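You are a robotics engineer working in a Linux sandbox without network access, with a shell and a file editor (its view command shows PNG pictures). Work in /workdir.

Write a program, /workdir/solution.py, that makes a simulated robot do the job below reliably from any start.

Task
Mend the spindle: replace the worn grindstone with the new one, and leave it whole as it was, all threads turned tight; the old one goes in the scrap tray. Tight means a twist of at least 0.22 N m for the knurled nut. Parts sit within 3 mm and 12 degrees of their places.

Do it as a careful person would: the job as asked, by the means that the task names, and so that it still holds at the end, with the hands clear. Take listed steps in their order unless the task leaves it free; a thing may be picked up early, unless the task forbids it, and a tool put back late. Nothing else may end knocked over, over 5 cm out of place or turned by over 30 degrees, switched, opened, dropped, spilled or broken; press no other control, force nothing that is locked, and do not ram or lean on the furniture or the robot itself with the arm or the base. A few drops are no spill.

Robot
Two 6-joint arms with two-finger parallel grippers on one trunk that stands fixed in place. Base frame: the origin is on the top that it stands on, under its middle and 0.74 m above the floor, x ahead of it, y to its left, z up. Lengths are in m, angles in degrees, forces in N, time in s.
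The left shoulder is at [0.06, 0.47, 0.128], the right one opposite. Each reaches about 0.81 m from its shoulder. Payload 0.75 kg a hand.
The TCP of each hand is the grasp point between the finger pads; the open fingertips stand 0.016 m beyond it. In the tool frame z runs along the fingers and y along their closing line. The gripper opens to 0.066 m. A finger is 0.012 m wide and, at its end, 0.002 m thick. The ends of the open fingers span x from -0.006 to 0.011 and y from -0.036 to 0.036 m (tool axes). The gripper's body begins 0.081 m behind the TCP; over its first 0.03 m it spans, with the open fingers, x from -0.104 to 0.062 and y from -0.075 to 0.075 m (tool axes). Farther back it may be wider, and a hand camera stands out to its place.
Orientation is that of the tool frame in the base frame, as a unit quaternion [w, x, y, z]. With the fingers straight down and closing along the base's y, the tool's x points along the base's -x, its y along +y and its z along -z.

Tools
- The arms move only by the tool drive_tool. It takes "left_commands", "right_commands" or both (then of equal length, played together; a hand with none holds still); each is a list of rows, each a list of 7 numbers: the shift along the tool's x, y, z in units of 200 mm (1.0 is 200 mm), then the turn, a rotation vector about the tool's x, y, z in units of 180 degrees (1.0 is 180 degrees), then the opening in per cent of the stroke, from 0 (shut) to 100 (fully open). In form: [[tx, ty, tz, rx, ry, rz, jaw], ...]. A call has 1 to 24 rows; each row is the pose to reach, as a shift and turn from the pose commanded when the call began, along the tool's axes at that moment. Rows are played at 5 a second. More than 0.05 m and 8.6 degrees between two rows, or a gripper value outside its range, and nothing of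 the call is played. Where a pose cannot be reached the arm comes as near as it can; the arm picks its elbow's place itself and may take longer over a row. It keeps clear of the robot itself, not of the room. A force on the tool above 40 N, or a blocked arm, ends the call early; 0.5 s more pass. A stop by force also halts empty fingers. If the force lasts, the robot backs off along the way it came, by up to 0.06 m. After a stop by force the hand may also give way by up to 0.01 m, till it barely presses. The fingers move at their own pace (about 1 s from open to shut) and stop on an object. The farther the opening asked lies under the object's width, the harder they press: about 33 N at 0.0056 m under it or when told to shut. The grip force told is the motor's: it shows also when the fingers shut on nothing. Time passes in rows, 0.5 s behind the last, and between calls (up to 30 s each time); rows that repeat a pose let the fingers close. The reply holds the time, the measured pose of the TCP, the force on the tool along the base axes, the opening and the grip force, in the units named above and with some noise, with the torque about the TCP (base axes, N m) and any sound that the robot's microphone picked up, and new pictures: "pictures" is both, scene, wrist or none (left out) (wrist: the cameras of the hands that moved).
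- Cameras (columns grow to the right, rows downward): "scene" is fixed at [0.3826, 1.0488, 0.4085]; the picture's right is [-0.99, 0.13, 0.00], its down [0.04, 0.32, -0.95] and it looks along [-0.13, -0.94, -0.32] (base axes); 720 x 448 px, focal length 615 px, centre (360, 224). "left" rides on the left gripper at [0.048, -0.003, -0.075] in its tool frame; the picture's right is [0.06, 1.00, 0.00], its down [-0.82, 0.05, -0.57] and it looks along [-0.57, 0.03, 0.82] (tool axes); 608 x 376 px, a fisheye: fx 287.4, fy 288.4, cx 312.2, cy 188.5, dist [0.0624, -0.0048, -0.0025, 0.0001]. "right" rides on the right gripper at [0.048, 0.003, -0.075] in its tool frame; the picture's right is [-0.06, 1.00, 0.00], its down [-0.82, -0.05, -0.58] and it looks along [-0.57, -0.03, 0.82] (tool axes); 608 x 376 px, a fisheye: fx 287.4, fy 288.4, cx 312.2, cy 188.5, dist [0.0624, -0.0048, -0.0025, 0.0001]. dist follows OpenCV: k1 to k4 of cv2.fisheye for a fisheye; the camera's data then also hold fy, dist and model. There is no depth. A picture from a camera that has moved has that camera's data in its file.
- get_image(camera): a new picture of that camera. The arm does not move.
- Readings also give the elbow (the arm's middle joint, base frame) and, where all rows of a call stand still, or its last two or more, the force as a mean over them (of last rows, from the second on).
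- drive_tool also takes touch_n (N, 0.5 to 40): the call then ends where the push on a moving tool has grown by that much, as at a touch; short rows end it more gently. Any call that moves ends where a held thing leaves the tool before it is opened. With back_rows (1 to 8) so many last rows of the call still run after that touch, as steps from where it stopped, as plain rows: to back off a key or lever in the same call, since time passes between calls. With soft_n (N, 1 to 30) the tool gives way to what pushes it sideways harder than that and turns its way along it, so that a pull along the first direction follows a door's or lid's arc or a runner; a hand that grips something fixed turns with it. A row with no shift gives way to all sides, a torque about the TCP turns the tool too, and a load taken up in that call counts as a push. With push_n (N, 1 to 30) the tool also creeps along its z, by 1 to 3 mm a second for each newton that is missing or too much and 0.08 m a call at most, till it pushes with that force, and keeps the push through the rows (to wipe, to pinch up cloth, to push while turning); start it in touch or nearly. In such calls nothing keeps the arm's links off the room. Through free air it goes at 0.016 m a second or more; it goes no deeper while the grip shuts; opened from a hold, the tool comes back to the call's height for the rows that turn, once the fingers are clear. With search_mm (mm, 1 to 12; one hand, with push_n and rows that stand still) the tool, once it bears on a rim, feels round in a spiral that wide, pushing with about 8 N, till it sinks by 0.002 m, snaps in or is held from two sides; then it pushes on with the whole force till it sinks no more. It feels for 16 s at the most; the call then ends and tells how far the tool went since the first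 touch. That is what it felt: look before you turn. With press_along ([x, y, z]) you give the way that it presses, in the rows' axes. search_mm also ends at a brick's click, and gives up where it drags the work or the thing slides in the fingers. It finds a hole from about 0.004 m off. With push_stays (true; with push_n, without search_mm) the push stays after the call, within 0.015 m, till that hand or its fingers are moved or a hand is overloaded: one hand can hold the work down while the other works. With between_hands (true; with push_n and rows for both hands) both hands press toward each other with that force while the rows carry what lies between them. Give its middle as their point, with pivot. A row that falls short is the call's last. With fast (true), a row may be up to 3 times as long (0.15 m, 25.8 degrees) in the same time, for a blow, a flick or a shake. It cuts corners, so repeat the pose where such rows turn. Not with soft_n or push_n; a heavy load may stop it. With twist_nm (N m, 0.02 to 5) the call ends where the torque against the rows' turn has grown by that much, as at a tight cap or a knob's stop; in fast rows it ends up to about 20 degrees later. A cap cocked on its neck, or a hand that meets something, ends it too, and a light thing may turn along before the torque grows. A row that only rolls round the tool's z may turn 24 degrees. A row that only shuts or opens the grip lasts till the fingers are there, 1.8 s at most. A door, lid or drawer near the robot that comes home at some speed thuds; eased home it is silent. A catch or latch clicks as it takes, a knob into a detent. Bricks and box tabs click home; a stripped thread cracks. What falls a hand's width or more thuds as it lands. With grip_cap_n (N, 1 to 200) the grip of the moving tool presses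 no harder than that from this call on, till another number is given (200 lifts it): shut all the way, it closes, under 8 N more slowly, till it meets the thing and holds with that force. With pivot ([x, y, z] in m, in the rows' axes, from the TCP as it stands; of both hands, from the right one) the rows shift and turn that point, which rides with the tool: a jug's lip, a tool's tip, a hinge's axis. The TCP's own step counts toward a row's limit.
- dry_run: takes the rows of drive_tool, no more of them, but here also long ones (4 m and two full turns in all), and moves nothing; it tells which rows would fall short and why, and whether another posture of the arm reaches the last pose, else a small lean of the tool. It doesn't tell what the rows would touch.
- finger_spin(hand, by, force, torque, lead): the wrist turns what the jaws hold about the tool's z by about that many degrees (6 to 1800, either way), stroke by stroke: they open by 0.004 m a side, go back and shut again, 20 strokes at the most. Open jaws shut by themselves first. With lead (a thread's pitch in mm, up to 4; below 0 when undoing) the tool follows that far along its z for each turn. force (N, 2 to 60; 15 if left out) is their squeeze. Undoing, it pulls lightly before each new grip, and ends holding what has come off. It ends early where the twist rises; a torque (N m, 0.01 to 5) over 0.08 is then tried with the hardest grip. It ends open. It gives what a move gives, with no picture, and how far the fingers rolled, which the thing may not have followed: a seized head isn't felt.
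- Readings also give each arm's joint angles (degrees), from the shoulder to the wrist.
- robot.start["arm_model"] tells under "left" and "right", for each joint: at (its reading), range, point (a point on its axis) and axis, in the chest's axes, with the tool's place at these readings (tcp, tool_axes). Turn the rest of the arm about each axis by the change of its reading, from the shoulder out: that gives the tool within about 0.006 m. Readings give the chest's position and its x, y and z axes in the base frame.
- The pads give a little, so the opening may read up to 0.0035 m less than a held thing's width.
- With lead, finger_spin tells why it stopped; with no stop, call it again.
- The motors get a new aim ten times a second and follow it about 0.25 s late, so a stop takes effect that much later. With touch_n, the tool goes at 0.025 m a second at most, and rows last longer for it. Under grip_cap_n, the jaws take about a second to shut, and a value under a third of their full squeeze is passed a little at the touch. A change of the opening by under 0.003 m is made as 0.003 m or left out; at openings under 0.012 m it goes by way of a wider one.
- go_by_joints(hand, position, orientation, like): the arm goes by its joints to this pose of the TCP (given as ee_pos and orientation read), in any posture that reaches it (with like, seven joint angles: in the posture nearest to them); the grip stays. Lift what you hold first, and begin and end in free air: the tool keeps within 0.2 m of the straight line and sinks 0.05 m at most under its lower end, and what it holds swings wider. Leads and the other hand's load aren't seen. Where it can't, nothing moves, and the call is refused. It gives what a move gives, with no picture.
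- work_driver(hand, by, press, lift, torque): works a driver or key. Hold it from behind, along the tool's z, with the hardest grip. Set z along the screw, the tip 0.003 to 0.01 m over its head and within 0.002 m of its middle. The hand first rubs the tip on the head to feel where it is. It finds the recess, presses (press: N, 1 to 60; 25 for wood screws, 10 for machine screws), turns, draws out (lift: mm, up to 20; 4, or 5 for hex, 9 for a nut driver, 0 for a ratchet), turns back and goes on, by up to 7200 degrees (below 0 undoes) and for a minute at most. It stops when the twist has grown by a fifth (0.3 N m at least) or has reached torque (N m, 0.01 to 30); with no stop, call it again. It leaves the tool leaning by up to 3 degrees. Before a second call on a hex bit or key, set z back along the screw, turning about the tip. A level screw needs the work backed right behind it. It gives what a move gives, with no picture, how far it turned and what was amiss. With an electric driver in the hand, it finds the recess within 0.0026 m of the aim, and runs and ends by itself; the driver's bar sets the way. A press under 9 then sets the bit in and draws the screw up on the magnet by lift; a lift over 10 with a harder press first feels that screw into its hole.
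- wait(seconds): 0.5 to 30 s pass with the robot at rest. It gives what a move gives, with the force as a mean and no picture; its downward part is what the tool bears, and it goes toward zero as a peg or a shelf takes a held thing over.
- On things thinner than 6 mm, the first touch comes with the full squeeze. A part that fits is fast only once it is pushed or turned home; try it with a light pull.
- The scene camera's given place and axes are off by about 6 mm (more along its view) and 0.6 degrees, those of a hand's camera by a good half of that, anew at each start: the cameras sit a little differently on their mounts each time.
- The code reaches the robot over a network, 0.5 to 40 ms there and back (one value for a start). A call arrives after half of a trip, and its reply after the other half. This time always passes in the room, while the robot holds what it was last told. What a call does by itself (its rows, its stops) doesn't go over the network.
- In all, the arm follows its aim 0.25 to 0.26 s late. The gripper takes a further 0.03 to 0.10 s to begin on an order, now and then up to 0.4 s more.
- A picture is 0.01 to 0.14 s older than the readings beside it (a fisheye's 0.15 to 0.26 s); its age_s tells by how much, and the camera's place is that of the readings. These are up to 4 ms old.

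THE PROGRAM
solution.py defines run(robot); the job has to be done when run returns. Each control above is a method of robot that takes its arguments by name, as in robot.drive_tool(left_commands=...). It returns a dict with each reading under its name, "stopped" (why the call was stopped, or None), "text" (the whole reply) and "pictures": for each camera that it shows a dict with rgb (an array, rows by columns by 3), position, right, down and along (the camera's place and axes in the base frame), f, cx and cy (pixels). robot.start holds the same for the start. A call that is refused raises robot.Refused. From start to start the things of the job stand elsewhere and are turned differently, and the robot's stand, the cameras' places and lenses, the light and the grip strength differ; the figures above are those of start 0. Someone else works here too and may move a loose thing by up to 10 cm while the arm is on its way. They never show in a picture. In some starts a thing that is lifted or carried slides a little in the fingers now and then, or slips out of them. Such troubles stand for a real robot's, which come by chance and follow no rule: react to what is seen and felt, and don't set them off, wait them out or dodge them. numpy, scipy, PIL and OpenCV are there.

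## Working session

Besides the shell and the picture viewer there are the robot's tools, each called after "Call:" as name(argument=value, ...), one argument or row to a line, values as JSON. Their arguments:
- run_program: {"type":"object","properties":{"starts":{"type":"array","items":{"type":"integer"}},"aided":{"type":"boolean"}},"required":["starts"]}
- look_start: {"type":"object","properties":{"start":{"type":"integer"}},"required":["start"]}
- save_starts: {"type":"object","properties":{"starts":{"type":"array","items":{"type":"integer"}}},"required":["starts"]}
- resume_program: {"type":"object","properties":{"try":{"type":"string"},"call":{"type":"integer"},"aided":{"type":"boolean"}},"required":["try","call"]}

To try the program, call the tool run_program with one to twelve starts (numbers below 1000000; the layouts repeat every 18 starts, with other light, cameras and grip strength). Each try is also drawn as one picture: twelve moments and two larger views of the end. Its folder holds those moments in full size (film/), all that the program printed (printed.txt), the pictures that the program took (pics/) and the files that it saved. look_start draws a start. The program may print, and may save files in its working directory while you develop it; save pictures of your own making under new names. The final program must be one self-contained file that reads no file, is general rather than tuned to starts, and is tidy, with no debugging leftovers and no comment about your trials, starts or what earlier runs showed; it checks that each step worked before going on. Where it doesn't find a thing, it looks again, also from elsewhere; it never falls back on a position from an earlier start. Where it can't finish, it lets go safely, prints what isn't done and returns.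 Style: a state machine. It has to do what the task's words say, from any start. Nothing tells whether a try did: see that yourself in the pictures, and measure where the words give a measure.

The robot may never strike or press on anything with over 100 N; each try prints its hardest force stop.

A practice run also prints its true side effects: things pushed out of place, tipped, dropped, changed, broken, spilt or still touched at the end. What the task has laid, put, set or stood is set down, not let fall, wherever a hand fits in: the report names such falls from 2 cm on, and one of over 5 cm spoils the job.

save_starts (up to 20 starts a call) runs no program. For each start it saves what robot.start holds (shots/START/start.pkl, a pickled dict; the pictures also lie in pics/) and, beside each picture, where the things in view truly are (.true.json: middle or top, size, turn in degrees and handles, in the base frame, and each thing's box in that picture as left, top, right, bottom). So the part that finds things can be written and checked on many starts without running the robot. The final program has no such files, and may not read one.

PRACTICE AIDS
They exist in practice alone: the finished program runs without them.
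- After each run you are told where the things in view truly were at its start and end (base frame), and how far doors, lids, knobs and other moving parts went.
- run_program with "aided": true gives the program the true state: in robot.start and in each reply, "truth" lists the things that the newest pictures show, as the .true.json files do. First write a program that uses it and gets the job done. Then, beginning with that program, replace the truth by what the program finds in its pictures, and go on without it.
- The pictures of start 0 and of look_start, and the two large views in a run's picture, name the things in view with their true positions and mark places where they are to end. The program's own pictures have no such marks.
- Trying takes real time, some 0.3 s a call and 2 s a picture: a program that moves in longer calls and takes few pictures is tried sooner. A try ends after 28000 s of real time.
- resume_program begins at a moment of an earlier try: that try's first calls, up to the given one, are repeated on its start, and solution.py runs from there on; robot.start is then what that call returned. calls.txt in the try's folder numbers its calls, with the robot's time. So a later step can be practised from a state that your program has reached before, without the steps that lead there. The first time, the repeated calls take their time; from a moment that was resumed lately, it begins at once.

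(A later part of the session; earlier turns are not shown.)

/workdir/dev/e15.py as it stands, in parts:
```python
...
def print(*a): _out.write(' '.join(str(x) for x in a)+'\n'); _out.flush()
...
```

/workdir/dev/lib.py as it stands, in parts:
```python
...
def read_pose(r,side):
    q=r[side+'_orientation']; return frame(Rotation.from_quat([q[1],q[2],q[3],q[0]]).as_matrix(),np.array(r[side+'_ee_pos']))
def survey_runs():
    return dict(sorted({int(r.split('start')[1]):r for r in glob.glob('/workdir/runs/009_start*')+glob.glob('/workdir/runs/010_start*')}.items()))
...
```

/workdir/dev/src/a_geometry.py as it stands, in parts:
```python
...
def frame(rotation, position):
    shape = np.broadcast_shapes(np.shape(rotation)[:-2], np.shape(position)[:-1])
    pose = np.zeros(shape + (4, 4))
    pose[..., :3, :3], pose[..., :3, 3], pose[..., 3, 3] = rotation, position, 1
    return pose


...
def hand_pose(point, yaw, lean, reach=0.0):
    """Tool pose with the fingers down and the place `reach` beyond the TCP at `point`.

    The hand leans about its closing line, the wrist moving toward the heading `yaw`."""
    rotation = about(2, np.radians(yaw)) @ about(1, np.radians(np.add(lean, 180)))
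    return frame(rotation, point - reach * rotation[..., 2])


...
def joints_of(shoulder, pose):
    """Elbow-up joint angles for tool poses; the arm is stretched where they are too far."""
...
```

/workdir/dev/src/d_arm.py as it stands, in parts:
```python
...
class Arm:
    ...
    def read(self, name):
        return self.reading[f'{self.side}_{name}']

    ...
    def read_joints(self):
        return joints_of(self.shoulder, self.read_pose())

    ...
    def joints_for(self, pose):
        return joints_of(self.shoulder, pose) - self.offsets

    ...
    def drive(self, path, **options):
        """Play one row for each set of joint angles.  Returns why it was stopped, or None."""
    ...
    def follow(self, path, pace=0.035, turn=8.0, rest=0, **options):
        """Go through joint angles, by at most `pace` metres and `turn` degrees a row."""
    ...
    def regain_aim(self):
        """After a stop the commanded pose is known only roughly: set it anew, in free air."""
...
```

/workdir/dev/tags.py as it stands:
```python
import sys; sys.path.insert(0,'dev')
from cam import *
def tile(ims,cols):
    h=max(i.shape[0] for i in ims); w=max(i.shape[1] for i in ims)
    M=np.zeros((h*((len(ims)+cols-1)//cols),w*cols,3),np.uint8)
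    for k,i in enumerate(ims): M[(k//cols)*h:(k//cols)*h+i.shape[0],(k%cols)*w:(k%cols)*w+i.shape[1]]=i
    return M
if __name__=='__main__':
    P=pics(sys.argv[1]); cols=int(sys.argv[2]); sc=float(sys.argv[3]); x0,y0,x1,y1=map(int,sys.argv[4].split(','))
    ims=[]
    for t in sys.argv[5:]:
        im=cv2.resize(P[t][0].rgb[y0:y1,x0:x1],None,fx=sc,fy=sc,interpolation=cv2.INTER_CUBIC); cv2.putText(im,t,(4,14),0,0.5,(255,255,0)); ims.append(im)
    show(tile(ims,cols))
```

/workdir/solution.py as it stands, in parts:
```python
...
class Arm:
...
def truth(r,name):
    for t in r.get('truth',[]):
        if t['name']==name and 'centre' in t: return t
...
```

```bash
cd /workdir; cat dev/base0.py; cat solution.py | tail -80; ls runs/017_start0; tail -30 runs/017_start0/printed.txt | cut -c1-600
```

```text
import numpy as np, pickle, time
from scipy.spatial.transform import Rotation as Rot
np.set_printoptions(precision=4, suppress=True, linewidth=160)
def qR(q): return Rot.from_quat([q[1],q[2],q[3],q[0]]).as_matrix()
def Rq(R):
    q=Rot.from_matrix(R).as_quat(); return [q[3],q[0],q[1],q[2]]
def Rz(d): return Rot.from_euler('z',d,degrees=True).as_matrix()
def Ry(d): return Rot.from_euler('y',d,degrees=True).as_matrix()
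def Rx(d): return Rot.from_euler('x',d,degrees=True).as_matrix()
DOWN=np.diag([-1.,1.,-1.])
def down(yaw,pitch=0): return Rz(yaw)@Ry(pitch)@DOWN
LOG=[]
def save():
    pickle.dump(LOG,open('log.pkl','wb'))
class Arm:
    def __init__(s,robot,side):
        s.robot=robot; s.side=side; s.r=robot.start
        s.p=np.array(s.r[side+'_ee_pos']); s.R=qR(s.r[side+'_orientation']); s.jaw=100
    def pos(s): return np.array(s.r[s.side+'_ee_pos'])
    def rot(s): return qR(s.r[s.side+'_orientation'])
    def note(s,tag,r,full=False):
        s.r=r; h=s.side
        LOG.append((tag,s.p.copy(),s.R.copy(),dict(r)))
        e=Rot.from_matrix(s.rot()@s.R.T).as_rotvec(degrees=True)
        print(f"{tag:10s} t={r['t']:.1f} p={s.pos()} err={np.round((s.pos()-s.p)*1000,1)} rerr={np.round(e,1)} F={r[h+'_wrist_force']} T={r[h+'_ft_torque']} w={r[h+'_width']} g={r[h+'_gripper_force']} stop={r['stopped']}")
        if full: print(r['text'])
        return r
    def move(s,p=None,R=None,jaw=None,step=0.03,astep=8.0,hold=0,tag='',full=False,**kw):
        p=s.p if p is None else np.array(p,float); R=s.R if R is None else R
        if jaw is not None: s.jaw=jaw
        while True:
            d=s.R.T@(p-s.p); rv=Rot.from_matrix(s.R.T@R).as_rotvec()
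            n=max(1,int(np.ceil(np.linalg.norm(d)/step)),int(np.ceil(np.degrees(np.linalg.norm(rv))/astep)))
            m=min(n,24-hold)
            rows=[list(d*k/n/0.2)+list(rv*k/n/np.pi)+[s.jaw] for k in range(1,m+1)]
            if m==n: rows+=[rows[-1]]*hold
            r=s.robot.drive_tool(**{s.side+'_commands':[[float(x) for x in w] for w in rows]},**kw)
            s.p=s.p+s.R@d*m/n; s.R=s.R@Rot.from_rotvec(rv*m/n).as_matrix()
            s.note(tag,r,full)
            if m==n or r['stopped']: return r
    def pic(s,tag,cam=None):
        r=s.robot.get_image(camera=cam or s.side)
        LOG.append((tag,s.p.copy(),s.R.copy(),dict(r)))
        return r
def truth(r,name):
    for t in r.get('truth',[]):
        if t['name']==name and 'centre' in t: return t
def settle(a,p,R,n=4,tol=0.0006,tag='settle'):
    p=np.array(p,float)
    for i in range(n):
        e=p-a.pos(); re=Rot.from_matrix(R@a.rot().T).as_rotvec()
        if np.linalg.norm(e)<tol and np.degrees(np.linalg.norm(re))<0.4: break
        a.move(a.p+e,Rot.from_rotvec(re).as_matrix()@a.R,tag=tag,hold=1)
def tr(a,*names):
    for n in names:
        t=truth(a.r,n)
        if t: print('     ',n,t['centre'],t['size'],'yaw',t['yaw'],'tilt',t['tilt'],t['foot_top_z'])
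            d=s.R.T@(p-s.p); rv=Rot.from_matrix(s.R.T@R).as_rotvec()
            n=max(1,int(np.ceil(np.linalg.norm(d)/step)),int(np.ceil(np.degrees(np.linalg.norm(rv))/astep)))
            m=min(n,24-hold)
            rows=[list(d*k/n/0.2)+list(rv*k/n/np.pi)+[s.jaw] for k in range(1,m+1)]
            if m==n: rows+=[rows[-1]]*hold
            r=s.robot.drive_tool(**{s.side+'_commands':[[float(x) for x in w] for w in rows]},**kw)
            s.p=s.p+s.R@d*m/n; s.R=s.R@Rot.from_rotvec(rv*m/n).as_matrix()
            s.note(tag,r,full)
            if m==n or r['stopped']: return r
    def pic(s,tag,cam=None):
        r=s.robot.get_image(camera=cam or s.side)
        LOG.append((tag,s.p.copy(),s.R.copy(),dict(r)))
        return r
def truth(r,name):
    for t in r.get('truth',[]):
        if t['name']==name and 'centre' in t: return t
def settle(a,p,R,n=4,tol=0.0006,tag='settle'):
    p=np.array(p,float)
    for i in range(n):
        e=p-a.pos(); re=Rot.from_matrix(R@a.rot().T).as_rotvec()
        if np.linalg.norm(e)<tol and np.degrees(np.linalg.norm(re))<0.4: break
        a.move(a.p+e,Rot.from_rotvec(re).as_matrix()@a.R,tag=tag,hold=1)
def tr(a,*names):
    for n in names:
        t=truth(a.r,n)
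        if t: print('     ',n,t['centre'],t['size'],'yaw',t['yaw'],'tilt',t['tilt'],t['foot_top_z'])
UPPER, FORE, TOOL, BEND = np.hypot(0.06,0.3), 0.3, 0.2, np.arctan2(0.06,0.3)
def _rz(a):
    c,s=np.cos(a),np.sin(a); return np.array([[c,-s,0],[s,c,0],[0,0,1]])
def _ry(a):
    c,s=np.cos(a),np.sin(a); return np.array([[c,0,s],[0,1,0],[-s,0,c]])
def fk(sh,q):
    B=_rz(q[0]); e=sh+B@_ry(q[1]+BEND)[:,2]*UPPER; F=B@_ry(q[1]+q[2]); w=e+F[:,2]*FORE
    R=F@_rz(q[3])@_ry(q[4])@_rz(q[5]); return w+R[:,2]*TOOL,R
def ik(sh,p,R):
    w=p-R[:,2]*TOOL-sh; r=np.hypot(w[0],w[1]); d=np.hypot(r,w[2]); a=np.arctan2(w[1],w[0])
    k=np.arccos(np.clip((d*d-UPPER**2-FORE**2)/(2*UPPER*FORE),-1,1))
    up=np.arctan2(r,w[2])-np.arctan2(FORE*np.sin(k),UPPER+FORE*np.cos(k))
    W=(_rz(a)@_ry(up+k)).T@R
    return np.array([a,up-BEND,k+BEND,np.arctan2(W[1,2],W[0,2]),np.arccos(W[2,2]),np.arctan2(W[2,1],-W[2,0])])
_out=open('out.txt','w')
def print(*a): _out.write(' '.join(str(x) for x in a)+'\n'); _out.flush()
def brief(r): print('\n'.join(l for l in r['text'].split('\n') if not l.startswith(('right_','chest','left_','t:'))))
def sync(a,p,R):
    r=a.robot.go_by_joints(hand=a.side,position=[float(v) for v in p],orientation=[float(v) for v in Rq(R)]); a.p,a.R=np.array(p,float),R; a.note('sync',r)
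def see(a,name,tag):
    r=a.pic(tag); t=truth(r,name)
    if t: print('     ',name,t['centre'],'yaw',t['yaw'],'tilt',t['tilt'],t['foot_top_z'])
    else: print('     ',name,'unseen')
    return t
def pick(a,name,xy,z,D):
    a.move([a.p[0],a.p[1],0.22],tag='up'); a.move([*xy,0.22],D,jaw=100,tag='over'); a.move([*xy,z+0.06],hold=1,tag='down'); see(a,name,name+'_over')
    a.move([*xy,z],hold=1,step=0.015,tag='down'); a.pic(name+'_open')
    a.move(jaw=0,hold=2,tag='shut'); see(a,name,name+'_grip')
    a.move([*xy,0.2],hold=1,tag='lift'); return see(a,name,name+'_lift')
def over(a,name,S,zfoot,D):
    if a.r[a.side+'_width']<0.01: save(); raise SystemExit
    t=see(a,name,'x'); a.move([a.p[0]+S[0]-t['centre'][0],a.p[1]+S[1]-t['centre'][1],a.p[2]],D,hold=1,tag='carry')
    t=see(a,name,'x'); a.move(a.p+[0,0,zfoot-t['foot_top_z'][0]],hold=1,tag='down')
    for i in range(4):
        t=see(a,name,name+'_above'); e=np.array(S[:2])-t['centre'][:2]
        if np.abs(e).max()>0.02: save(); raise SystemExit
        if np.abs(e).max()<0.0007: break
        a.move(a.p+[0,0,0.012],tag='b'); a.move(a.p+[e[0],e[1],-0.012],hold=1,tag='corr')
def rows(a,R,tag,**kw):
    r=a.robot.drive_tool(left_commands=[[float(v) for v in w] for w in R],**kw); a.r=r
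    print(tag,r['t'],a.pos(),'j6',r['left_joint angles'][6],'F',r['left_wrist_force'],'T',r['left_ft_torque'],r['left_width'],r['left_gripper_force'],r['stopped'],[l for l in r['text'].split('\n') if l.startswith('heard')])
    return r
def run(robot):
    a=Arm(robot,'left'); S=np.array([0.2475,0.1768,0]); G='wheel guard'
    rows(a,[[0,0,0,0,0,-2/180,0],[0,0,0,0,0,-2/180,100],[0,0,-.2,0,0,-2/180,100],[0,0,-.4,0,0,-2/180,100]],'open')
    D=down(-31); sync(a,[0.25,0.18,0.22],D)
    a.move([0.333,0.321,0.22],hold=1); see(a,G,'gover'); a.move([0.333,0.321,0.137],hold=1); see(a,G,'gopen')
    a.move(jaw=0,hold=2,tag='shut'); see(a,G,'ggrip'); a.move([0.333,0.321,0.28],hold=1); t=see(a,G,'glift')
    D=down(-45)
    a.move([0.2505,0.180,0.28],D,hold=1); see(a,G,'gabove')
    for z in np.arange(0.26,0.135,-0.015):
        a.move([0.2505,0.180,z],hold=1,step=0.008,tag='ins'); see(a,G,'gins%d'%(z*1000))
    a.move(jaw=100,hold=1,tag='open'); see(a,G,'gopen2'); a.move([0.2505,0.18,0.22],hold=1); see(a,G,'gend')
    save()
calls.txt
film
film.png
log.pkl
out.txt
pics
printed.txt
solution.py
```

```bash
cd /workdir; python3 - <<'E'
import pickle,json
s=pickle.load(open('shots/0/start.pkl','rb'))
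for k,v in s.items():
    if k not in('pictures',): print(k, str(v)[:900])
print(open('shots/0/pics/000_scene.true.json').read()[:3000]) if False else None
import glob
print(glob.glob('shots/0/pics/*'))
E
cat shots/0/pics/*scene*.true.json | head -c 3500
```

```text
stopped None
text t: 0.0
left_ee_pos: [0.2636, 0.4046, 0.2927]
left_orientation: [-0.004, 0.0, 1.0, 0.003]
left_wrist_force: [0.0, -0.5, -0.4]
left_ft_torque: [0.0, 0.0, 0.01]
left_width: 0.066
left_gripper_force: 0.2
left_joint angles: [17.9, -25.6, 0.0, 102.5, -0.1, 103.8, 17.8]
left_elbow: [-0.0119, 0.493, 0.4238]
right_ee_pos: [0.3006, -0.4699, 0.3252]
right_orientation: [-0.005, 0.001, 1.0, 0.0]
right_wrist_force: [-0.2, 0.5, -0.2]
right_ft_torque: [0.01, 0.0, -0.03]
right_width: 0.066
right_gripper_force: 0.1
right_joint angles: [0.0, -19.2, 0.0, 90.9, 0.0, 108.9, 0.1]
right_elbow: [0.0183, -0.4701, 0.4312]
chest position: [0.0, 0.0001, 0.1279]
chest axes: [[1.0, 0.0, 0.0], [0.0, 1.0, 0.0], [0.0, 0.0, 1.0]]
t 0.0
left_ee_pos [0.2636, 0.4046, 0.2927]
left_orientation [-0.004, 0.0, 1.0, 0.003]
left_wrist_force [0.0, -0.5, -0.4]
left_ft_torque [0.0, 0.0, 0.01]
left_width 0.066
left_gripper_force 0.2
left_joint angles [17.9, -25.6, 0.0, 102.5, -0.1, 103.8, 17.8]
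left_elbow [-0.0119, 0.493, 0.4238]
right_ee_pos [0.3006, -0.4699, 0.3252]
right_orientation [-0.005, 0.001, 1.0, 0.0]
right_wrist_force [-0.2, 0.5, -0.2]
right_ft_torque [0.01, 0.0, -0.03]
right_width 0.066
right_gripper_force 0.1
right_joint angles [0.0, -19.2, 0.0, 90.9, 0.0, 108.9, 0.1]
right_elbow [0.0183, -0.4701, 0.4312]
chest position [0.0, 0.0001, 0.1279]
chest axes [[1.0, 0.0, 0.0], [0.0, 1.0, 0.0], [0.0, 0.0, 1.0]]
arm_model {'left': {'at': [17.9, -25.62, 0.0, 102.49, -0.14, 103.8, 17.82], 'range': [[-175.0, 175.0], [-104.0, 70.0], [0.0, 0.0], [2.0, 178.0], [-175.0, 175.0], [-105.0, 126.0], [-175.0, 175.0]], 'point': [[0.06, 0.47, -0.048], [0.06, 0.47, 0.0], [0.06, 0.47, 0.0], [-0.0124, 0.4934, 0.2963], [0.173, 0.4335, 0.3417], [0.2656, 0.4036, 0.3645], [0.2646, 0.4042, 0.2597]], 'axis': [[0.0, 0.0, -1.0], [0.3074, 0.9516, 0.0], [0.0, 0.0, 0.0], [0.3074, 0.9516, 0.0], [-0.9267, 0.2993, -0.2273], [0.3069, 0.9517, 0.0023], [0.0104, -0.0058, 0.9999]], 'slides': [False, False, False, False, False, False, False], 'tcp': [0.2636, 0.4047, 0.1647], 'tool_axes': [[-1.0, 0.0001, 0.0096], [0.0002, 1.0, 0.0058], [-0.0096, 0.0058, -0.9999]]}, 'right': {'at': [0.04, -19.16, 0.0, 90.89, 0.05, 108.89, 0.08], 'range': [[-175.0, 175.0], [-104.0, 70.0], [0.0, 0.0], [2.0, 178.0], [-175.0, 175.0], [-105.0, 126.0], [-175.0, 175.0
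['shots/0/pics/000_scene.png', 'shots/0/pics/000_left.json', 'shots/0/pics/000_left.png', 'shots/0/pics/000_scene.json', 'shots/0/pics/000_scene.true.json', 'shots/0/pics/000_right.true.json', 'shots/0/pics/000_right.png', 'shots/0/pics/000_left.true.json', 'shots/0/pics/000_right.json']
{"time_s": 0.0, "things": [{"name": "new grindstone", "centre": [0.165, 0.057, 0.013], "size": [0.058, 0.058, 0.025], "yaw": 56.0, "tilt": 0, "foot_top_z": [0.0, 0.025], "box": [394, 238, 424, 263]}, {"name": "clamp flange", "centre": [0.247, 0.177, 0.093], "size": [0.04, 0.04, 0.014], "yaw": -135.0, "tilt": 0, "foot_top_z": [0.086, 0.1], "box": [369, 228, 385, 241]}, {"name": "knurled nut", "centre": [0.247, 0.177, 0.107], "size": [0.034, 0.034, 0.014], "yaw": -135.0, "tilt": 0, "foot_top_z": [0.1, 0.114], "box": [369, 221, 383, 230]}, {"name": "wheel guard", "centre": [0.248, 0.177, 0.08], "size": [0.077, 0.076, 0.135], "yaw": -135.0, "tilt": 0, "foot_top_z": [0.012, 0.147], "box": [346, 196, 397, 291]}, {"name": "worn grindstone", "centre": [0.247, 0.177, 0.074], "size": [0.058, 0.058, 0.025], "yaw": -135.0, "tilt": 0, "foot_top_z": [0.061, 0.086], "box": [369, 231, 391, 258]}, {"name": "scrap tray", "top": [0.453, 0.396, 0.004], "size": [0.12, 0.1], "yaw": -135.0}, {"name": "scrap tray", "centre": [0.453, 0.396, 0.011], "size": [0.13, 0.11, 0.022], "yaw": -135.0, "tilt": 0, "foot_top_z": [0.0, 0.022], "box": [158, 327, 298, 415]}, {"name": "leaflet", "centre": [0.398, 0.029, 0.133], "size": [0.42, 0.193, 0.265], "yaw": -136.0, "tilt": 0, "foot_top_z": [0.0, 0.265], "box": [131, 92, 371, 318]}]}
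```

View /workdir/start0/pics/000_scene.png

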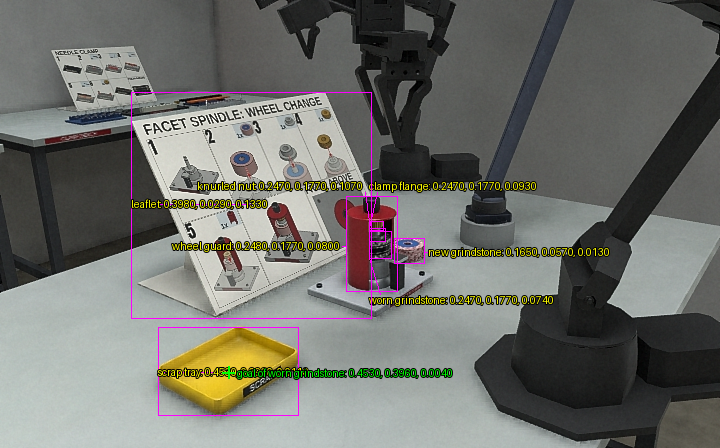

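```bash
cd /workdir; cat dev/surv.py; python3 dev/surv.py 0 3 4; python3 - <<'E'
import json,glob
for s in range(18):
    T={}
    for f in glob.glob(f'shots/{s}/pics/*.true.json'):
        for t in json.load(open(f))['things']:
            if 'centre' in t: T[t['name']]=t
    print(s,{k[:9]:(v['centre'][:2],v['yaw']) for k,v in T.items() if k in('new grindstone','wheel guard','scrap tray','leaflet')}, [k for k in T if k not in('new grindstone','wheel guard','scrap tray','leaflet','clamp flange','knurled nut','worn grindstone')])
E
```

```text
import sys; sys.path.insert(0,'dev')
from cam import *
from tags import tile
import glob
def runs():
    d={}
    for r in glob.glob('runs/009_start*')+glob.glob('runs/010_start*'): d[int(r.split('start')[1])]=r
    return dict(sorted(d.items()))
if __name__=='__main__':
    R=runs(); ims=[]
    for s in map(int,sys.argv[1:]):
        P=pics(R[s])
        for t in ('left0','left1','left2','right0','right1','right2'):
            im=cv2.resize(P[t][0].rgb,None,fx=.5,fy=.5,interpolation=cv2.INTER_AREA); cv2.putText(im,f'{s} {t}',(4,180),0,0.5,(255,255,0)); ims.append(im)
    show(tile(ims,6))
0 {'new grind': ([0.165, 0.057], 56.0), 'wheel gua': ([0.248, 0.177], -135.0), 'scrap tra': ([0.453, 0.396], -135.0), 'leaflet': ([0.398, 0.029], -136.0)} []
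1 {'new grind': ([0.23, 0.049], -135.0), 'wheel gua': ([0.177, 0.177], -135.0), 'scrap tra': ([0.382, 0.396], -135.0), 'leaflet': ([0.289, -0.129], -140.0)} []
2 {'new grind': ([0.192, 0.027], 18.0), 'wheel gua': ([0.248, 0.177], -135.0), 'scrap tra': ([0.453, 0.396], -135.0), 'leaflet': ([0.527, 0.04], -146.0)} []
3 {'new grind': ([0.183, 0.276], -14.0), 'wheel gua': ([0.15, 0.0], 90.0), 'scrap tra': ([0.16, -0.3], 90.0)} []
4 {'new grind': ([0.169, 0.275], -93.0), 'wheel gua': ([0.15, 0.1], 90.0), 'scrap tra': ([0.16, -0.2], 90.0)} []
5 {'new grind': ([0.115, 0.082], 161.0), 'wheel gua': ([0.248, 0.177], -135.0), 'scrap tra': ([0.453, 0.396], -135.0)} []
6 {'new grind': ([0.189, 0.289], 136.0), 'wheel gua': ([0.15, 0.1], 90.0), 'scrap tra': ([0.16, -0.2], 90.0)} []
7 {'new grind': ([0.112, 0.027], -164.0), 'wheel gua': ([0.248, 0.177], -135.0), 'scrap tra': ([0.453, 0.396], -135.0)} []
8 {'new grind': ([0.092, 0.074], -5.0), 'wheel gua': ([0.248, 0.177], -135.0), 'scrap tra': ([0.453, 0.396], -135.0)} []
9 {'new grind': ([0.239, 0.307], 34.0), 'wheel gua': ([0.15, 0.1], 90.0), 'scrap tra': ([0.16, -0.2], 90.0)} []
10 {'new grind': ([0.133, 0.004], 78.0), 'wheel gua': ([0.248, 0.177], -135.0), 'scrap tra': ([0.453, 0.396], -135.0)} []
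11 {'new grind': ([0.029, -0.114], -49.0), 'wheel gua': ([0.177, 0.106], -135.0), 'scrap tra': ([0.382, 0.325], -135.0), 'leaflet': ([0.435, 0.031], -138.0)} []
12 {'new grind': ([0.115, 0.068], -106.0), 'wheel gua': ([0.248, 0.177], -135.0), 'scrap tra': ([0.453, 0.396], -135.0), 'leaflet': ([0.46, 0.069], -116.0)} []
13 {'new grind': ([0.198, 0.14], 20.0), 'wheel gua': ([0.177, -0.036], 135.0), 'scrap tra': ([0.396, -0.24], 135.0), 'leaflet': ([-0.107, -0.167], 139.0)} []
14 {'new grind': ([0.108, -0.063], -173.0), 'wheel gua': ([0.248, 0.177], -135.0), 'scrap tra': ([0.453, 0.396], -135.0)} []
15 {'new grind': ([0.091, 0.278], -117.0), 'wheel gua': ([0.15, 0.1], 90.0), 'scrap tra': ([0.16, -0.2], 90.0)} []
16 {'new grind': ([0.069, 0.082], 17.0), 'wheel gua': ([0.248, 0.177], -135.0), 'scrap tra': ([0.453, 0.396], -135.0), 'leaflet': ([0.453, 0.085], -128.0)} []
17 {'new grind': ([0.073, 0.101], -167.0), 'wheel gua': ([0.247, -0.106], 135.0), 'leaflet': ([0.174, -0.282], 149.0), 'scrap tra': ([0.481, -0.301], 127.0)} []
```

View /workdir/view/m.png

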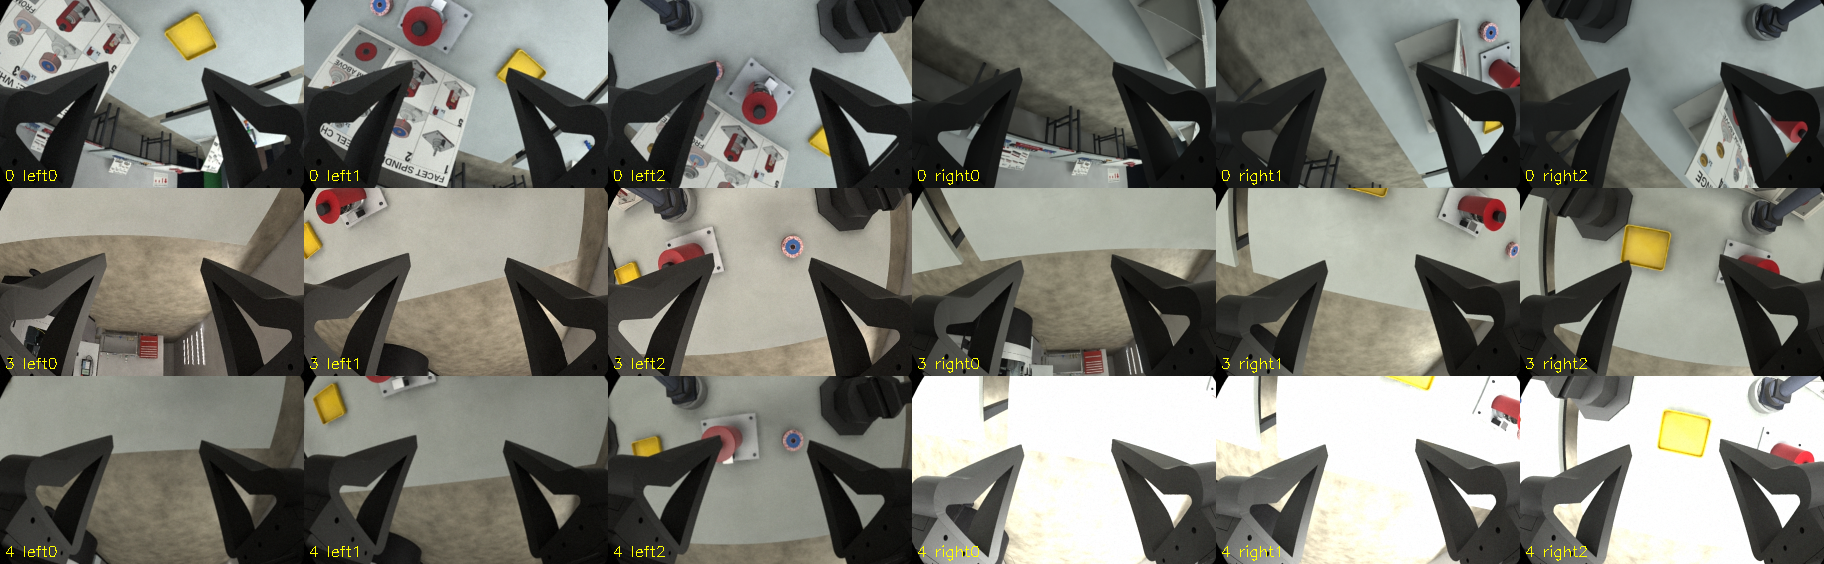

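```bash
cd /workdir; cat > dev/t_fric.py <<'E'
from lib import *
import re
sh={'left':np.array([.06,.47,.1279]),'right':np.array([.06,-.47,.1279])}
def rows(run):
    prev={}
    for tag,p,R,r in pickle.load(open(run+'/log.pkl','rb')):
        if 't' not in r: continue
        side=min(sh,key=lambda s:np.linalg.norm(np.array(r[s+'_ee_pos'])-p))
        aim=joints_of(sh[side],frame(R,p)); q=joints_of(sh[side],read_pose(r,side))
        if side in prev: yield tag,side,np.degrees(aim),np.degrees(aim-prev[side][0]),np.degrees(q-prev[side][1]),np.degrees(aim-q),r
        prev[side]=aim,q
if __name__=='__main__':
  for run in sys.argv[1:]:
    for tag,side,aim,da,dq,e,r in rows(run):
        print(f'{tag:8s}',side[0],'aim',np.round(aim[:3]),'d',' '.join(f'{v:6.1f}' for v in da),'| lag',' '.join(f'{v:5.2f}' for v in e),r[side+'_width'])
E
ls runs/004_start0 runs/005_start0; python3 dev/t_fric.py runs/005_start0 | head -70
```

```text
runs/004_start0:
calls.txt
film
film.png
log.pkl
pics
printed.txt
solution.py

runs/005_start0:
calls.txt
film
film.png
log.pkl
pics
printed.txt
solution.py
spin     l aim [-57.   2. 108.] d    0.0    0.0    0.0    0.0    0.0    0.0 | lag -0.26 -0.43 -0.64  0.16  0.60  3.00 0.066
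spin     l aim [-57.   2. 108.] d    0.0    0.0    0.0    0.0    0.0    0.0 | lag -0.14 -0.52 -0.13  0.39  0.30  1.99 0.0478
spin     l aim [-57.   2. 108.] d    0.0    0.0    0.0    0.0    0.0    0.0 | lag -0.76 -0.78 -0.73  0.88  0.61  8.42 0.066
spin     l aim [-57.   2. 108.] d    0.0    0.0    0.0    0.0    0.0    0.0 | lag -0.62 -0.85 -0.36  0.99  0.43  8.21 0.046
spin     l aim [-57.   2. 108.] d    0.0    0.0    0.0    0.0    0.0    0.0 | lag -0.51 -0.80 -0.27  0.99  0.41  8.47 0.047
spin     l aim [-57.   2. 108.] d    0.0    0.0    0.0    0.0    0.0    0.0 | lag -0.62 -0.88  0.04  0.88 -0.18  8.16 0.0465
```

```bash
cd /workdir; cat > dev/t_fric2.py <<'E'
from t_fric import *
for run in ['runs/006_start0','runs/011_start0','runs/012_start0','runs/013_start0']+list(survey_runs().values()):
  D=list(rows(run))
  for side in ('left','right'):
    o=''
    for j in range(6):
        for sg in (1,-1):
            v=[e[j] for tag,s,aim,da,dq,e,r in D if s==side and sg*da[j]>2.5 and abs(e).max()<4]
            o+=f' {np.median(v):5.2f}({np.std(v):.2f})' if v else '     -      '
        o+=' |'
    if any(d[1]==side for d in D): print(run[5:],side[0],o)
E
python3 dev/t_fric2.py | head -24
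```

```text
006_start0 l   0.40(0.09) -0.51(0.98) |  0.49(0.76)  0.39(0.64) | -0.44(0.77) -1.40(0.55) |     -           -       |  0.60(0.40)  0.15(0.40) |  0.44(0.56) -0.03(1.04) |
011_start0 l  -0.08(0.00)  0.06(0.22) | -0.38(0.11) -1.01(0.28) |  0.04(0.36) -1.31(0.27) |     -           -       |  0.38(0.28) -0.42(0.07) | -0.02(0.00) -0.05(0.30) |
011_start0 r      -           -       |     -           -       |     -           -       |     -           -       |     -           -       |     -           -       |
012_start0 l  -0.06(0.00) -0.27(0.53) | -0.01(1.16) -1.22(0.07) |  0.26(0.48) -1.58(0.95) |  0.14(0.00) -0.12(0.00) |  0.20(0.25) -0.19(0.27) |  0.14(0.02) -0.37(0.45) |
012_start0 r      -           -       |     -           -       |     -           -       |     -           -       |     -           -       |     -           -       |
013_start0 l   0.11(0.00)  0.41(0.00) |  0.13(0.41) -1.11(0.52) |  0.15(0.37) -0.89(0.38) |  0.09(0.00) -0.37(0.00) | -0.05(0.26) -0.21(0.19) |  0.23(0.04) -0.06(0.46) |
dir/runs/009_start0 l   0.16(0.28)  0.18(0.27) |  0.09(0.15) -0.64(0.20) |  0.00(0.25) -0.78(0.51) |  0.32(0.14) -0.37(0.18) |  0.19(0.32) -0.26(0.27) |  0.17(0.24)  0.23(0.30) |
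dir/runs/009_start0 r  -0.38(0.16) -0.47(0.00) | -0.03(0.05)  0.17(0.00) |  0.23(0.46) -0.50(0.00) |  0.71(0.04)  0.28(0.08) |  0.06(0.03) -0.38(0.07) | -0.11(0.20) -0.35(0.06) |
dir/runs/010_start1 l   0.03(0.14) -0.03(0.13) |  0.19(0.11) -0.55(0.15) |  0.14(0.11) -0.68(0.50) |  0.17(0.00) -0.56(0.00) |  0.48(0.01) -0.26(0.14) |  0.23(0.09) -0.02(0.18) |
dir/runs/010_start1 r  -0.13(0.11) -0.32(0.00) | -0.15(0.03) -0.44(0.58) |  0.30(0.54) -0.36(0.00) |  0.76(0.00)  0.06(0.00) | -0.04(0.00) -0.59(0.00) |  0.00(0.03) -0.34(0.08) |
dir/runs/010_start2 l  -0.14(0.14)  0.05(0.21) |  0.26(0.21) -0.68(0.38) |  0.11(0.21) -1.15(0.00) |  0.29(0.00) -0.72(0.00) | -0.04(0.00) -0.50(0.00) |  0.12(0.24)  0.14(0.07) |
dir/runs/010_start2 r  -0.11(0.25) -0.12(0.00) |  0.32(0.09) -0.23(0.58) | -0.40(0.29) -0.89(0.00) |  0.82(0.00) -0.16(0.00) |  0.12(0.00) -0.10(0.00) | -0.01(0.10) -0.37(0.08) |
dir/runs/009_start3 l   0.01(0.33) -0.27(0.19) | -0.01(0.57) -0.99(0.42) |  0.07(0.19) -0.86(0.31) |  0.37(0.22) -0.03(0.25) |  0.35(0.28) -0.24(0.27) | -0.11(0.40) -0.29(0.19) |
dir/runs/009_start3 r   0.08(0.66)  0.53(0.15) |  0.54(0.06)  0.16(0.34) | -0.10(0.52) -0.60(0.00) |  0.21(0.16) -0.71(0.06) |  0.37(0.12)  0.04(0.10) |  0.29(0.57)  0.06(0.25) |
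dir/runs/010_start4 l  -0.28(0.12) -0.09(0.31) |  0.04(0.11) -0.64(0.52) |  0.26(0.65) -0.30(0.00) |  0.30(0.00) -0.65(0.00) | -0.03(0.00) -0.21(0.18) | -0.00(0.14)  0.11(0.29) |
dir/runs/010_start4 r  -0.17(0.19) -0.55(0.00) |  0.18(0.14) -0.26(0.51) | -0.12(0.28) -0.82(0.00) |  0.84(0.00)  0.20(0.00) |  0.40(0.00) -0.33(0.00) |  0.04(0.24) -0.50(0.10) |
dir/runs/010_start5 l  -0.45(0.13) -0.03(0.21) |  0.14(0.09) -0.58(0.54) |  0.22(0.61) -0.38(0.00) |  0.41(0.00) -0.69(0.00) |  0.32(0.00) -0.21(0.09) | -0.02(0.20) -0.10(0.06) |
dir/runs/010_start5 r  -0.06(0.17) -0.44(0.00) |  0.01(0.09) -0.26(0.61) | -0.09(0.59) -0.01(0.00) |  0.81(0.00)  0.07(0.00) | -0.15(0.00) -0.25(0.00) |  0.03(0.02) -0.26(0.04) |
dir/runs/010_start6 l  -0.19(0.22)  0.21(0.21) |  0.05(0.14) -0.78(0.53) |  0.49(0.48)  0.09(0.00) |  0.39(0.00) -0.60(0.00) |  0.11(0.13) -0.53(0.00) |  0.20(0.19)  0.20(0.18) |
dir/runs/010_start6 r  -0.02(0.33) -0.89(0.00) | -0.06(0.09) -0.36(0.47) |  0.16(0.60)  0.15(0.00) |  0.62(0.00)  0.07(0.00) | -0.07(0.00) -0.14(0.00) |  0.03(0.44) -0.51(0.12) |
dir/runs/010_start7 l  -0.09(0.00)  0.13(0.09) |  0.37(0.02) -0.51(0.50) |  0.12(0.64) -0.64(0.00) |  0.15(0.00) -0.92(0.00) |  0.09(0.00)  0.23(0.00) |  0.07(0.34)  0.10(0.05) |
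dir/runs/010_start7 r   0.16(0.42) -0.16(0.00) |  0.11(0.02) -0.42(0.43) | -0.14(0.17) -0.58(0.00) |  0.98(0.00)  0.08(0.00) |  0.05(0.00) -0.16(0.00) |  0.07(0.42) -0.30(0.05) |
dir/runs/010_start8 l  -0.28(0.39)  0.25(0.25) |  0.25(0.10) -0.20(0.47) | -0.12(0.29) -0.61(0.01) |  0.40(0.00) -0.80(0.00) |  0.19(0.00) -0.27(0.02) |  0.33(0.45)  0.34(0.04) |
dir/runs/010_start8 r  -0.12(0.21) -0.52(0.00) |  0.08(0.14) -0.33(0.49) | -0.05(0.21) -0.83(0.00) |  0.78(0.00)  0.17(0.00) |  0.14(0.00) -0.61(0.00) |  0.04(0.17) -0.51(0.18) |
```

```bash
cd /workdir; cat > dev/build.sh <<'E'
#!/bin/bash
# build.sh            -> final solution.py
# build.sh dev [file] -> with the logging wrapper (and an optional experiment that redefines run)
cd /workdir
cat dev/src/*.py > solution.py
if [ "$1" = dev ]; then cat $2 dev/wrap.py >> solution.py; fi
python3 -m py_compile solution.py && rm -rf __pycache__ && wc -l solution.py
E
chmod +x dev/build.sh
cat > dev/wrap.py <<'E'


# ---- dev wrapper
import pickle as _pk, sys as _sys, traceback as _tb, builtins as _bi
np.set_printoptions(precision=4, suppress=True, linewidth=170)
_out = open('out.txt', 'w'); _LOG = []
def print(*a):
    _out.write(' '.join(str(x) for x in a) + '\n'); _out.flush()
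class _Spy:
    def __init__(s, robot):
        s._r = robot; s.start = robot.start; s.Refused = robot.Refused; s.n = 0; s.t = 0; s.truth = {}
        s.note(robot.start)
    def note(s, r):
        s.t = r.get('t', s.t)
        for t in r.get('truth', []):
            if 'centre' in t: s.truth[t['name']] = t
    def __getattr__(s, name):
        def call(**kw):
            r = getattr(s._r, name)(**kw); s.n += 1; s.note(r)
            f = _sys._getframe(1); st = []
            while f is not None:
                st.append(f.f_code.co_name); f = f.f_back
            _LOG.append((s.n, name, st[:8], kw, dict(r)))
            return r
        return call
_run = run
def run(robot):
    global SPY
    SPY = _Spy(robot)
    try:
        _run(SPY)
    except BaseException:
        print(_tb.format_exc()); _bi.print(_tb.format_exc()[-600:])
    finally:
        _pk.dump(_LOG, open('log.pkl', 'wb'))
        _bi.print('calls', SPY.n, 't', SPY.t)
E
cat > dev/x1.py <<'E'

def run(robot):
    a=Arm(robot,'left'); a.regain_aim()
    for P in (hand_pose(np.array([.3,.4,.3]),-20,0),hand_pose(np.array([.2,.3,.1]),-20,10)):
        q=a.joints_for(P); a.follow([q],rest=2)
        for d in list(np.arange(0,1.6,.3))+list(np.arange(1.3,-1.6,-.2))+list(np.arange(-1.3,.9,.2)):
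            a.drive([q+np.radians(d)]*1)
            print(f'{d:5.2f}',np.round(np.degrees(a.read_joints()-q),2),a.read('wrist_force'))
        for k in range(2):
            a.reading=robot.wait(seconds=3); print(' wait',np.round(np.degrees(a.read_joints()-q),2))
E
dev/build.sh dev dev/x1.py
```

```text
764 solution.py
```

Call:
run_program(
  starts=[0],
  aided=true,
)

```text
start 0: the program ran to its end; ended at 64 s after 71 calls; force stops 0; side effects: none; picture: runs/020_start0/film.png
truly, at the start (base frame, m): new grindstone middle [0.165, 0.057, 0.013], turned 56.0 degrees; clamp flange middle [0.247, 0.177, 0.093], turned -135.0 degrees; knurled nut middle [0.247, 0.177, 0.107], turned -135.0 degrees; wheel guard middle [0.248, 0.177, 0.08], turned -135.0 degrees; worn grindstone middle [0.247, 0.177, 0.074], turned -135.0 degrees; scrap tray top [0.453, 0.396, 0.004], turned -135.0 degrees; scrap tray middle [0.453, 0.396, 0.011], turned -135.0 degrees; leaflet middle [0.398, 0.029, 0.133], turned -136.0 degrees
truly, at the end (base frame, m): new grindstone middle [0.165, 0.057, 0.013], turned 56.0 degrees; clamp flange middle [0.247, 0.177, 0.093], turned -135.0 degrees; knurled nut middle [0.247, 0.177, 0.107], turned -135.0 degrees; wheel guard middle [0.248, 0.177, 0.08], turned -135.0 degrees; worn grindstone middle [0.247, 0.177, 0.074], turned -135.0 degrees; scrap tray top [0.453, 0.396, 0.004], turned -135.0 degrees; scrap tray middle [0.453, 0.396, 0.011], turned -135.0 degrees; leaflet middle [0.398, 0.029, 0.133], turned -136.0 degrees
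calls 71 t 64.0
```

```bash
cd /workdir; cat runs/020_start0/out.txt
```

```text
 0.00 [0.19 0.31 0.44 0.   0.28 0.11] [-2.9, 0.7, -2.2]
 0.30 [0.2  0.53 0.45 0.33 0.32 0.31] [-1.1, 0.4, -0.3]
 0.60 [0.73 0.75 0.59 0.42 0.43 0.86] [0.8, -0.6, 2.4]
 0.90 [0.78 0.96 0.82 0.82 0.72 0.89] [0.4, -0.5, 2.3]
 1.20 [1.02 1.42 1.03 1.09 1.1  1.2 ] [0.3, -0.7, 3.0]
 1.50 [1.21 1.76 1.24 1.38 1.37 1.56] [0.6, -0.3, 1.3]
 1.30 [1.2  1.77 1.34 1.47 1.39 1.1 ] [2.8, -1.1, 3.2]
 1.10 [1.26 1.7  1.41 1.12 1.36 0.97] [1.2, 0.1, 0.3]
 0.90 [0.98 1.81 1.34 0.98 1.43 1.02] [-0.7, 0.6, -1.2]
 0.70 [0.81 1.4  1.33 0.94 0.93 0.82] [1.4, 0.1, 0.2]
 0.50 [0.58 1.41 1.09 0.71 0.91 0.43] [-0.3, 0.0, -3.4]
 0.30 [0.28 1.11 0.92 0.43 0.55 0.07] [1.4, -0.6, -0.9]
 0.10 [0.28 0.82 1.02 0.23 0.37 0.03] [1.1, 0.8, -1.3]
-0.10 [-0.01  0.48  0.93  0.31  0.01 -0.02] [1.4, 0.1, -1.4]
-0.30 [-0.12  0.32  0.87 -0.26  0.05 -0.14] [0.5, 0.0, -3.4]
-0.50 [-0.3   0.14  0.53 -0.29 -0.24 -0.44] [0.7, -0.2, -3.3]
-0.70 [-0.55 -0.1   0.36 -0.69 -0.46 -0.43] [0.2, 0.2, -2.8]
-0.90 [-0.77 -0.44  0.28 -0.7  -0.85 -0.64] [1.1, -0.6, -1.8]
-1.10 [-1.41 -0.47 -0.12 -0.63 -0.89 -1.38] [-0.2, 0.0, -3.6]
-1.30 [-1.4  -0.62 -0.27 -1.18 -0.88 -1.5 ] [-0.7, 0.8, -2.8]
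-1.50 [-1.57 -0.73 -0.6  -1.2  -1.15 -1.57] [0.2, 1.2, -2.2]
-1.30 [-1.35 -0.74 -0.62 -1.31 -1.24 -1.37] [1.4, -0.2, 0.1]
-1.10 [-1.07 -0.79 -0.58 -1.32 -1.22 -1.09] [-1.4, -0.4, -2.1]
-0.90 [-1.02 -0.77 -0.63 -0.88 -0.91 -1.06] [-0.3, -0.4, 0.4]
-0.70 [-1.   -0.69 -0.64 -0.78 -0.85 -1.02] [-0.6, -0.8, 1.1]
-0.50 [-0.77 -0.28 -0.69 -0.63 -0.61 -0.77] [0.6, 0.5, 1.1]
-0.30 [-0.65 -0.18 -0.55 -0.34 -0.35 -0.58] [1.3, -0.8, 2.0]
-0.10 [-0.22  0.03 -0.35 -0.17 -0.27 -0.11] [0.8, 0.5, 2.5]
 0.10 [ 0.07  0.11  0.08 -0.03  0.03  0.21] [0.0, -0.5, 1.6]
 0.30 [ 0.11  0.33  0.23  0.27  0.16 -0.13] [0.8, 0.1, 2.6]
 0.50 [0.54 0.41 0.52 0.34 0.37 0.31] [0.3, -0.1, 2.4]
 0.70 [0.61 0.54 0.75 0.52 0.49 0.43] [1.2, 0.3, 2.5]
 wait [0.63 0.65 0.84 0.5  0.52 0.44]
 wait [0.55 0.6  0.98 0.62 0.44 0.39]
 0.00 [-0.19 -0.04  0.23  0.13  0.21  0.12] [0.3, -0.9, 2.8]
 0.30 [-0.07  0.11  0.62  0.32  0.22  0.19] [0.6, -1.6, 2.6]
 0.60 [0.51 0.52 0.86 0.36 0.26 0.66] [-0.3, -0.9, 2.6]
 0.90 [0.62 0.78 1.11 0.96 0.58 0.56] [0.2, -0.7, 1.4]
 1.20 [1.18 1.01 1.47 1.02 0.69 1.02] [0.1, -0.6, 1.1]
 1.50 [1.26 1.44 1.6  1.44 1.07 1.41] [1.7, -1.2, 1.8]
 1.30 [1.34 1.6  1.6  1.44 1.17 1.61] [1.5, -2.7, 0.3]
 1.10 [1.4  1.6  1.61 1.23 1.19 1.3 ] [0.3, 0.8, -0.3]
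 0.90 [0.93 1.49 1.67 1.17 0.96 0.97] [0.8, 0.9, -3.0]
 0.70 [0.51 1.31 1.64 1.03 0.82 0.7 ] [0.5, -0.4, -2.4]
 0.50 [0.42 1.37 1.32 0.74 0.78 0.38] [0.0, 0.5, -2.6]
 0.30 [0.32 1.19 1.16 0.35 0.44 0.52] [-0.4, -0.4, -2.8]
 0.10 [0.3  1.04 0.86 0.13 0.33 0.22] [1.1, -1.4, -2.7]
-0.10 [0.02 0.77 0.77 0.09 0.1  0.18] [-0.3, 0.0, -2.7]
-0.30 [-0.11  0.69  0.45 -0.11  0.1  -0.12] [0.6, 0.3, -2.9]
-0.50 [-0.34  0.28  0.34 -0.16  0.03 -0.37] [0.8, -0.2, -3.8]
-0.70 [-0.83 -0.04  0.2  -0.4  -0.37 -1.12] [-0.3, 0.9, -1.9]
-0.90 [-0.86 -0.21 -0.04 -0.72 -0.48 -0.82] [-0.4, 0.3, -2.7]
-1.10 [-0.78 -0.31 -0.21 -0.89 -0.75 -0.68] [0.5, 0.9, -2.8]
-1.30 [-1.12 -0.67 -0.25 -1.32 -1.07 -1.21] [-1.1, 0.7, -2.3]
-1.50 [-1.59 -0.92 -0.43 -1.38 -1.26 -1.68] [0.9, 0.9, -2.1]
-1.30 [-1.38 -0.9  -0.52 -1.37 -1.32 -1.35] [0.3, -2.0, -1.6]
-1.10 [-1.15 -0.86 -0.57 -1.34 -1.3  -1.13] [0.3, -1.6, -0.1]
-0.90 [-1.05 -0.92 -0.42 -1.13 -1.23 -1.  ] [0.7, -1.2, -0.3]
-0.70 [-1.01 -0.9  -0.39 -0.79 -0.91 -0.86] [0.3, -0.7, 0.7]
-0.50 [-0.86 -0.79 -0.12 -0.52 -0.81 -0.69] [0.9, -0.3, 3.2]
-0.30 [-0.57 -0.64 -0.07 -0.4  -0.51 -0.44] [0.7, -0.8, 1.9]
-0.10 [-0.25 -0.54  0.09 -0.27 -0.27 -0.15] [0.5, -0.9, 1.7]
 0.10 [-0.03 -0.32  0.44 -0.2  -0.09  0.06] [0.2, -0.5, 2.2]
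 0.30 [ 0.01 -0.18  0.54 -0.03  0.21 -0.2 ] [-0.2, -1.0, 1.4]
 0.50 [0.24 0.01 0.83 0.23 0.31 0.42] [0.5, -0.2, 1.9]
 0.70 [0.4  0.3  0.99 0.47 0.58 0.51] [-0.1, -1.4, 1.3]
 wait [0.45 0.41 1.08 0.43 0.64 0.47]
 wait [0.52 0.4  1.2  0.37 0.63 0.57]
```

```bash
cd /workdir; cat > /tmp/a.py <<'E'
import sys; sys.path.insert(0,'/workdir/dev')
from lib import *
L=pickle.load(open('runs/020_start0/log.pkl','rb'))
for n,name,st,kw,r in L[46:60]+L[-3:]:
    print(n,name,r['t'],r['left_ee_pos'],r['left_orientation'],r['left_joint angles'],np.round(np.array(kw.get('left_commands',[[0]*7]))[-1,:6]*[200,200,200,180,180,180],2))
print(L[50][4]['text'])
E
python3 /tmp/a.py
```

```text
47 drive_tool 41.4 [0.1946, 0.3132, 0.089] [-0.108, 0.177, 0.978, 0.04] [46.0, -12.9, 0.0, 133.0, 3.7, 72.8, 24.0] [-0.85 -2.05 -1.7   0.38 -0.47 -0.04]
48 drive_tool 42.1 [0.1951, 0.3109, 0.09] [-0.107, 0.174, 0.978, 0.037] [46.1, -12.9, 0.0, 132.8, 3.9, 72.6, 24.4] [-0.84 -2.07 -1.7   0.39 -0.47 -0.04]
49 drive_tool 42.8 [0.1955, 0.3081, 0.0911] [-0.104, 0.175, 0.979, 0.031] [46.1, -13.0, 0.0, 132.5, 4.4, 72.4, 24.1] [-0.82 -2.08 -1.7   0.39 -0.47 -0.04]
50 drive_tool 43.5 [0.1965, 0.3059, 0.0928] [-0.101, 0.172, 0.98, 0.027] [46.3, -13.2, 0.0, 132.2, 4.5, 72.3, 24.5] [-0.81 -2.1  -1.7   0.39 -0.46 -0.03]
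51 drive_tool 44.2 [0.1966, 0.3041, 0.094] [-0.097, 0.174, 0.98, 0.024] [46.5, -13.6, 0.0, 132.2, 4.6, 72.0, 24.5] [-0.8  -2.11 -1.71  0.4  -0.46 -0.03]
52 drive_tool 45.0 [0.1971, 0.3019, 0.0956] [-0.095, 0.172, 0.98, 0.021] [46.7, -13.6, 0.0, 131.9, 4.8, 72.0, 24.9] [-0.79 -2.13 -1.71  0.4  -0.46 -0.03]
53 drive_tool 45.6 [0.1971, 0.3004, 0.0976] [-0.091, 0.172, 0.981, 0.018] [46.8, -14.0, 0.0, 131.8, 4.9, 71.9, 24.9] [-0.78 -2.14 -1.71  0.4  -0.45 -0.03]
54 drive_tool 46.4 [0.1967, 0.297, 0.0992] [-0.086, 0.169, 0.982, 0.013] [47.3, -14.2, 0.0, 131.5, 5.1, 71.6, 25.7] [-0.77 -2.16 -1.71  0.41 -0.45 -0.03]
55 drive_tool 47.0 [0.1971, 0.2948, 0.1009] [-0.084, 0.171, 0.982, 0.008] [47.3, -14.5, 0.0, 131.4, 5.4, 71.3, 25.4] [-0.75 -2.18 -1.71  0.41 -0.45 -0.03]
56 drive_tool 47.8 [0.1983, 0.2932, 0.1019] [-0.081, 0.171, 0.982, 0.004] [47.4, -14.6, 0.0, 131.2, 5.5, 71.2, 25.5] [-0.74 -2.19 -1.71  0.41 -0.44 -0.03]
57 drive_tool 48.5 [0.1973, 0.2903, 0.1035] [-0.078, 0.168, 0.983, -0.002] [47.6, -14.9, 0.0, 131.1, 6.0, 70.9, 25.8] [-0.73 -2.21 -1.72  0.42 -0.44 -0.03]
58 drive_tool 49.2 [0.1969, 0.2877, 0.1052] [-0.074, 0.168, 0.983, -0.005] [48.0, -15.2, 0.0, 130.9, 6.1, 70.8, 26.3] [-0.72 -2.22 -1.72  0.42 -0.44 -0.03]
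59 drive_tool 49.9 [0.1981, 0.2877, 0.1055] [-0.073, 0.169, 0.983, -0.006] [47.9, -15.2, 0.0, 130.9, 6.1, 70.6, 26.1] [ 0.73  2.23  1.7  -0.42  0.44  0.03]
60 drive_tool 50.6 [0.199, 0.2882, 0.1055] [-0.073, 0.169, 0.983, -0.006] [47.7, -15.2, 0.0, 130.9, 6.0, 70.6, 25.9] [ 0.74  2.22  1.69 -0.42  0.44  0.03]
69 drive_tool 57.0 [0.1967, 0.3078, 0.0951] [-0.097, 0.175, 0.979, 0.027] [46.1, -13.9, 0.0, 132.4, 4.3, 72.5, 24.2] [ 0.85  2.08  1.68 -0.39  0.47  0.04]
70 wait 60.5 [0.1962, 0.3084, 0.0944] [-0.099, 0.174, 0.979, 0.028] [46.0, -13.9, 0.0, 132.5, 4.2, 72.5, 24.2] [0 0 0 0 0 0]
71 wait 64.0 [0.1958, 0.3089, 0.094] [-0.1, 0.174, 0.979, 0.028] [46.0, -13.9, 0.0, 132.6, 4.2, 72.5, 24.2] [0 0 0 0 0 0]
t: 44.2
left_ee_pos: [0.1966, 0.3041, 0.094]
left_orientation: [-0.097, 0.174, 0.98, 0.024]
left_wrist_force: [-0.3, 0.0, -2.7]
left_ft_torque: [0.2, 0.1, -0.03]
left_width: 0.066
left_gripper_force: 0.1
left_joint angles: [46.5, -13.6, 0.0, 132.2, 4.6, 72.0, 24.5]
left_elbow: [0.0509, 0.479, 0.4341]
right_ee_pos: [0.3007, -0.47, 0.3251]
right_orientation: [-0.006, 0.001, 1.0, 0.0]
right_wrist_force: [0.5, -0.7, -0.9]
right_ft_torque: [-0.02, -0.02, 0.01]
right_width: 0.066
right_gripper_force: 0.1
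right_joint angles: [0.1, -19.0, 0.0, 90.8, 0.0, 109.0, 0.1]
right_elbow: [0.0183, -0.4701, 0.4312]
left joints allow a turn about the tool's z of: [200.0, -150.0]
chest position: [0.0, 0.0001, 0.1279]
chest axes: [[1.0, 0.0, 0.0], [0.0, 1.0, 0.0], [0.0, 0.0, 1.0]]
```

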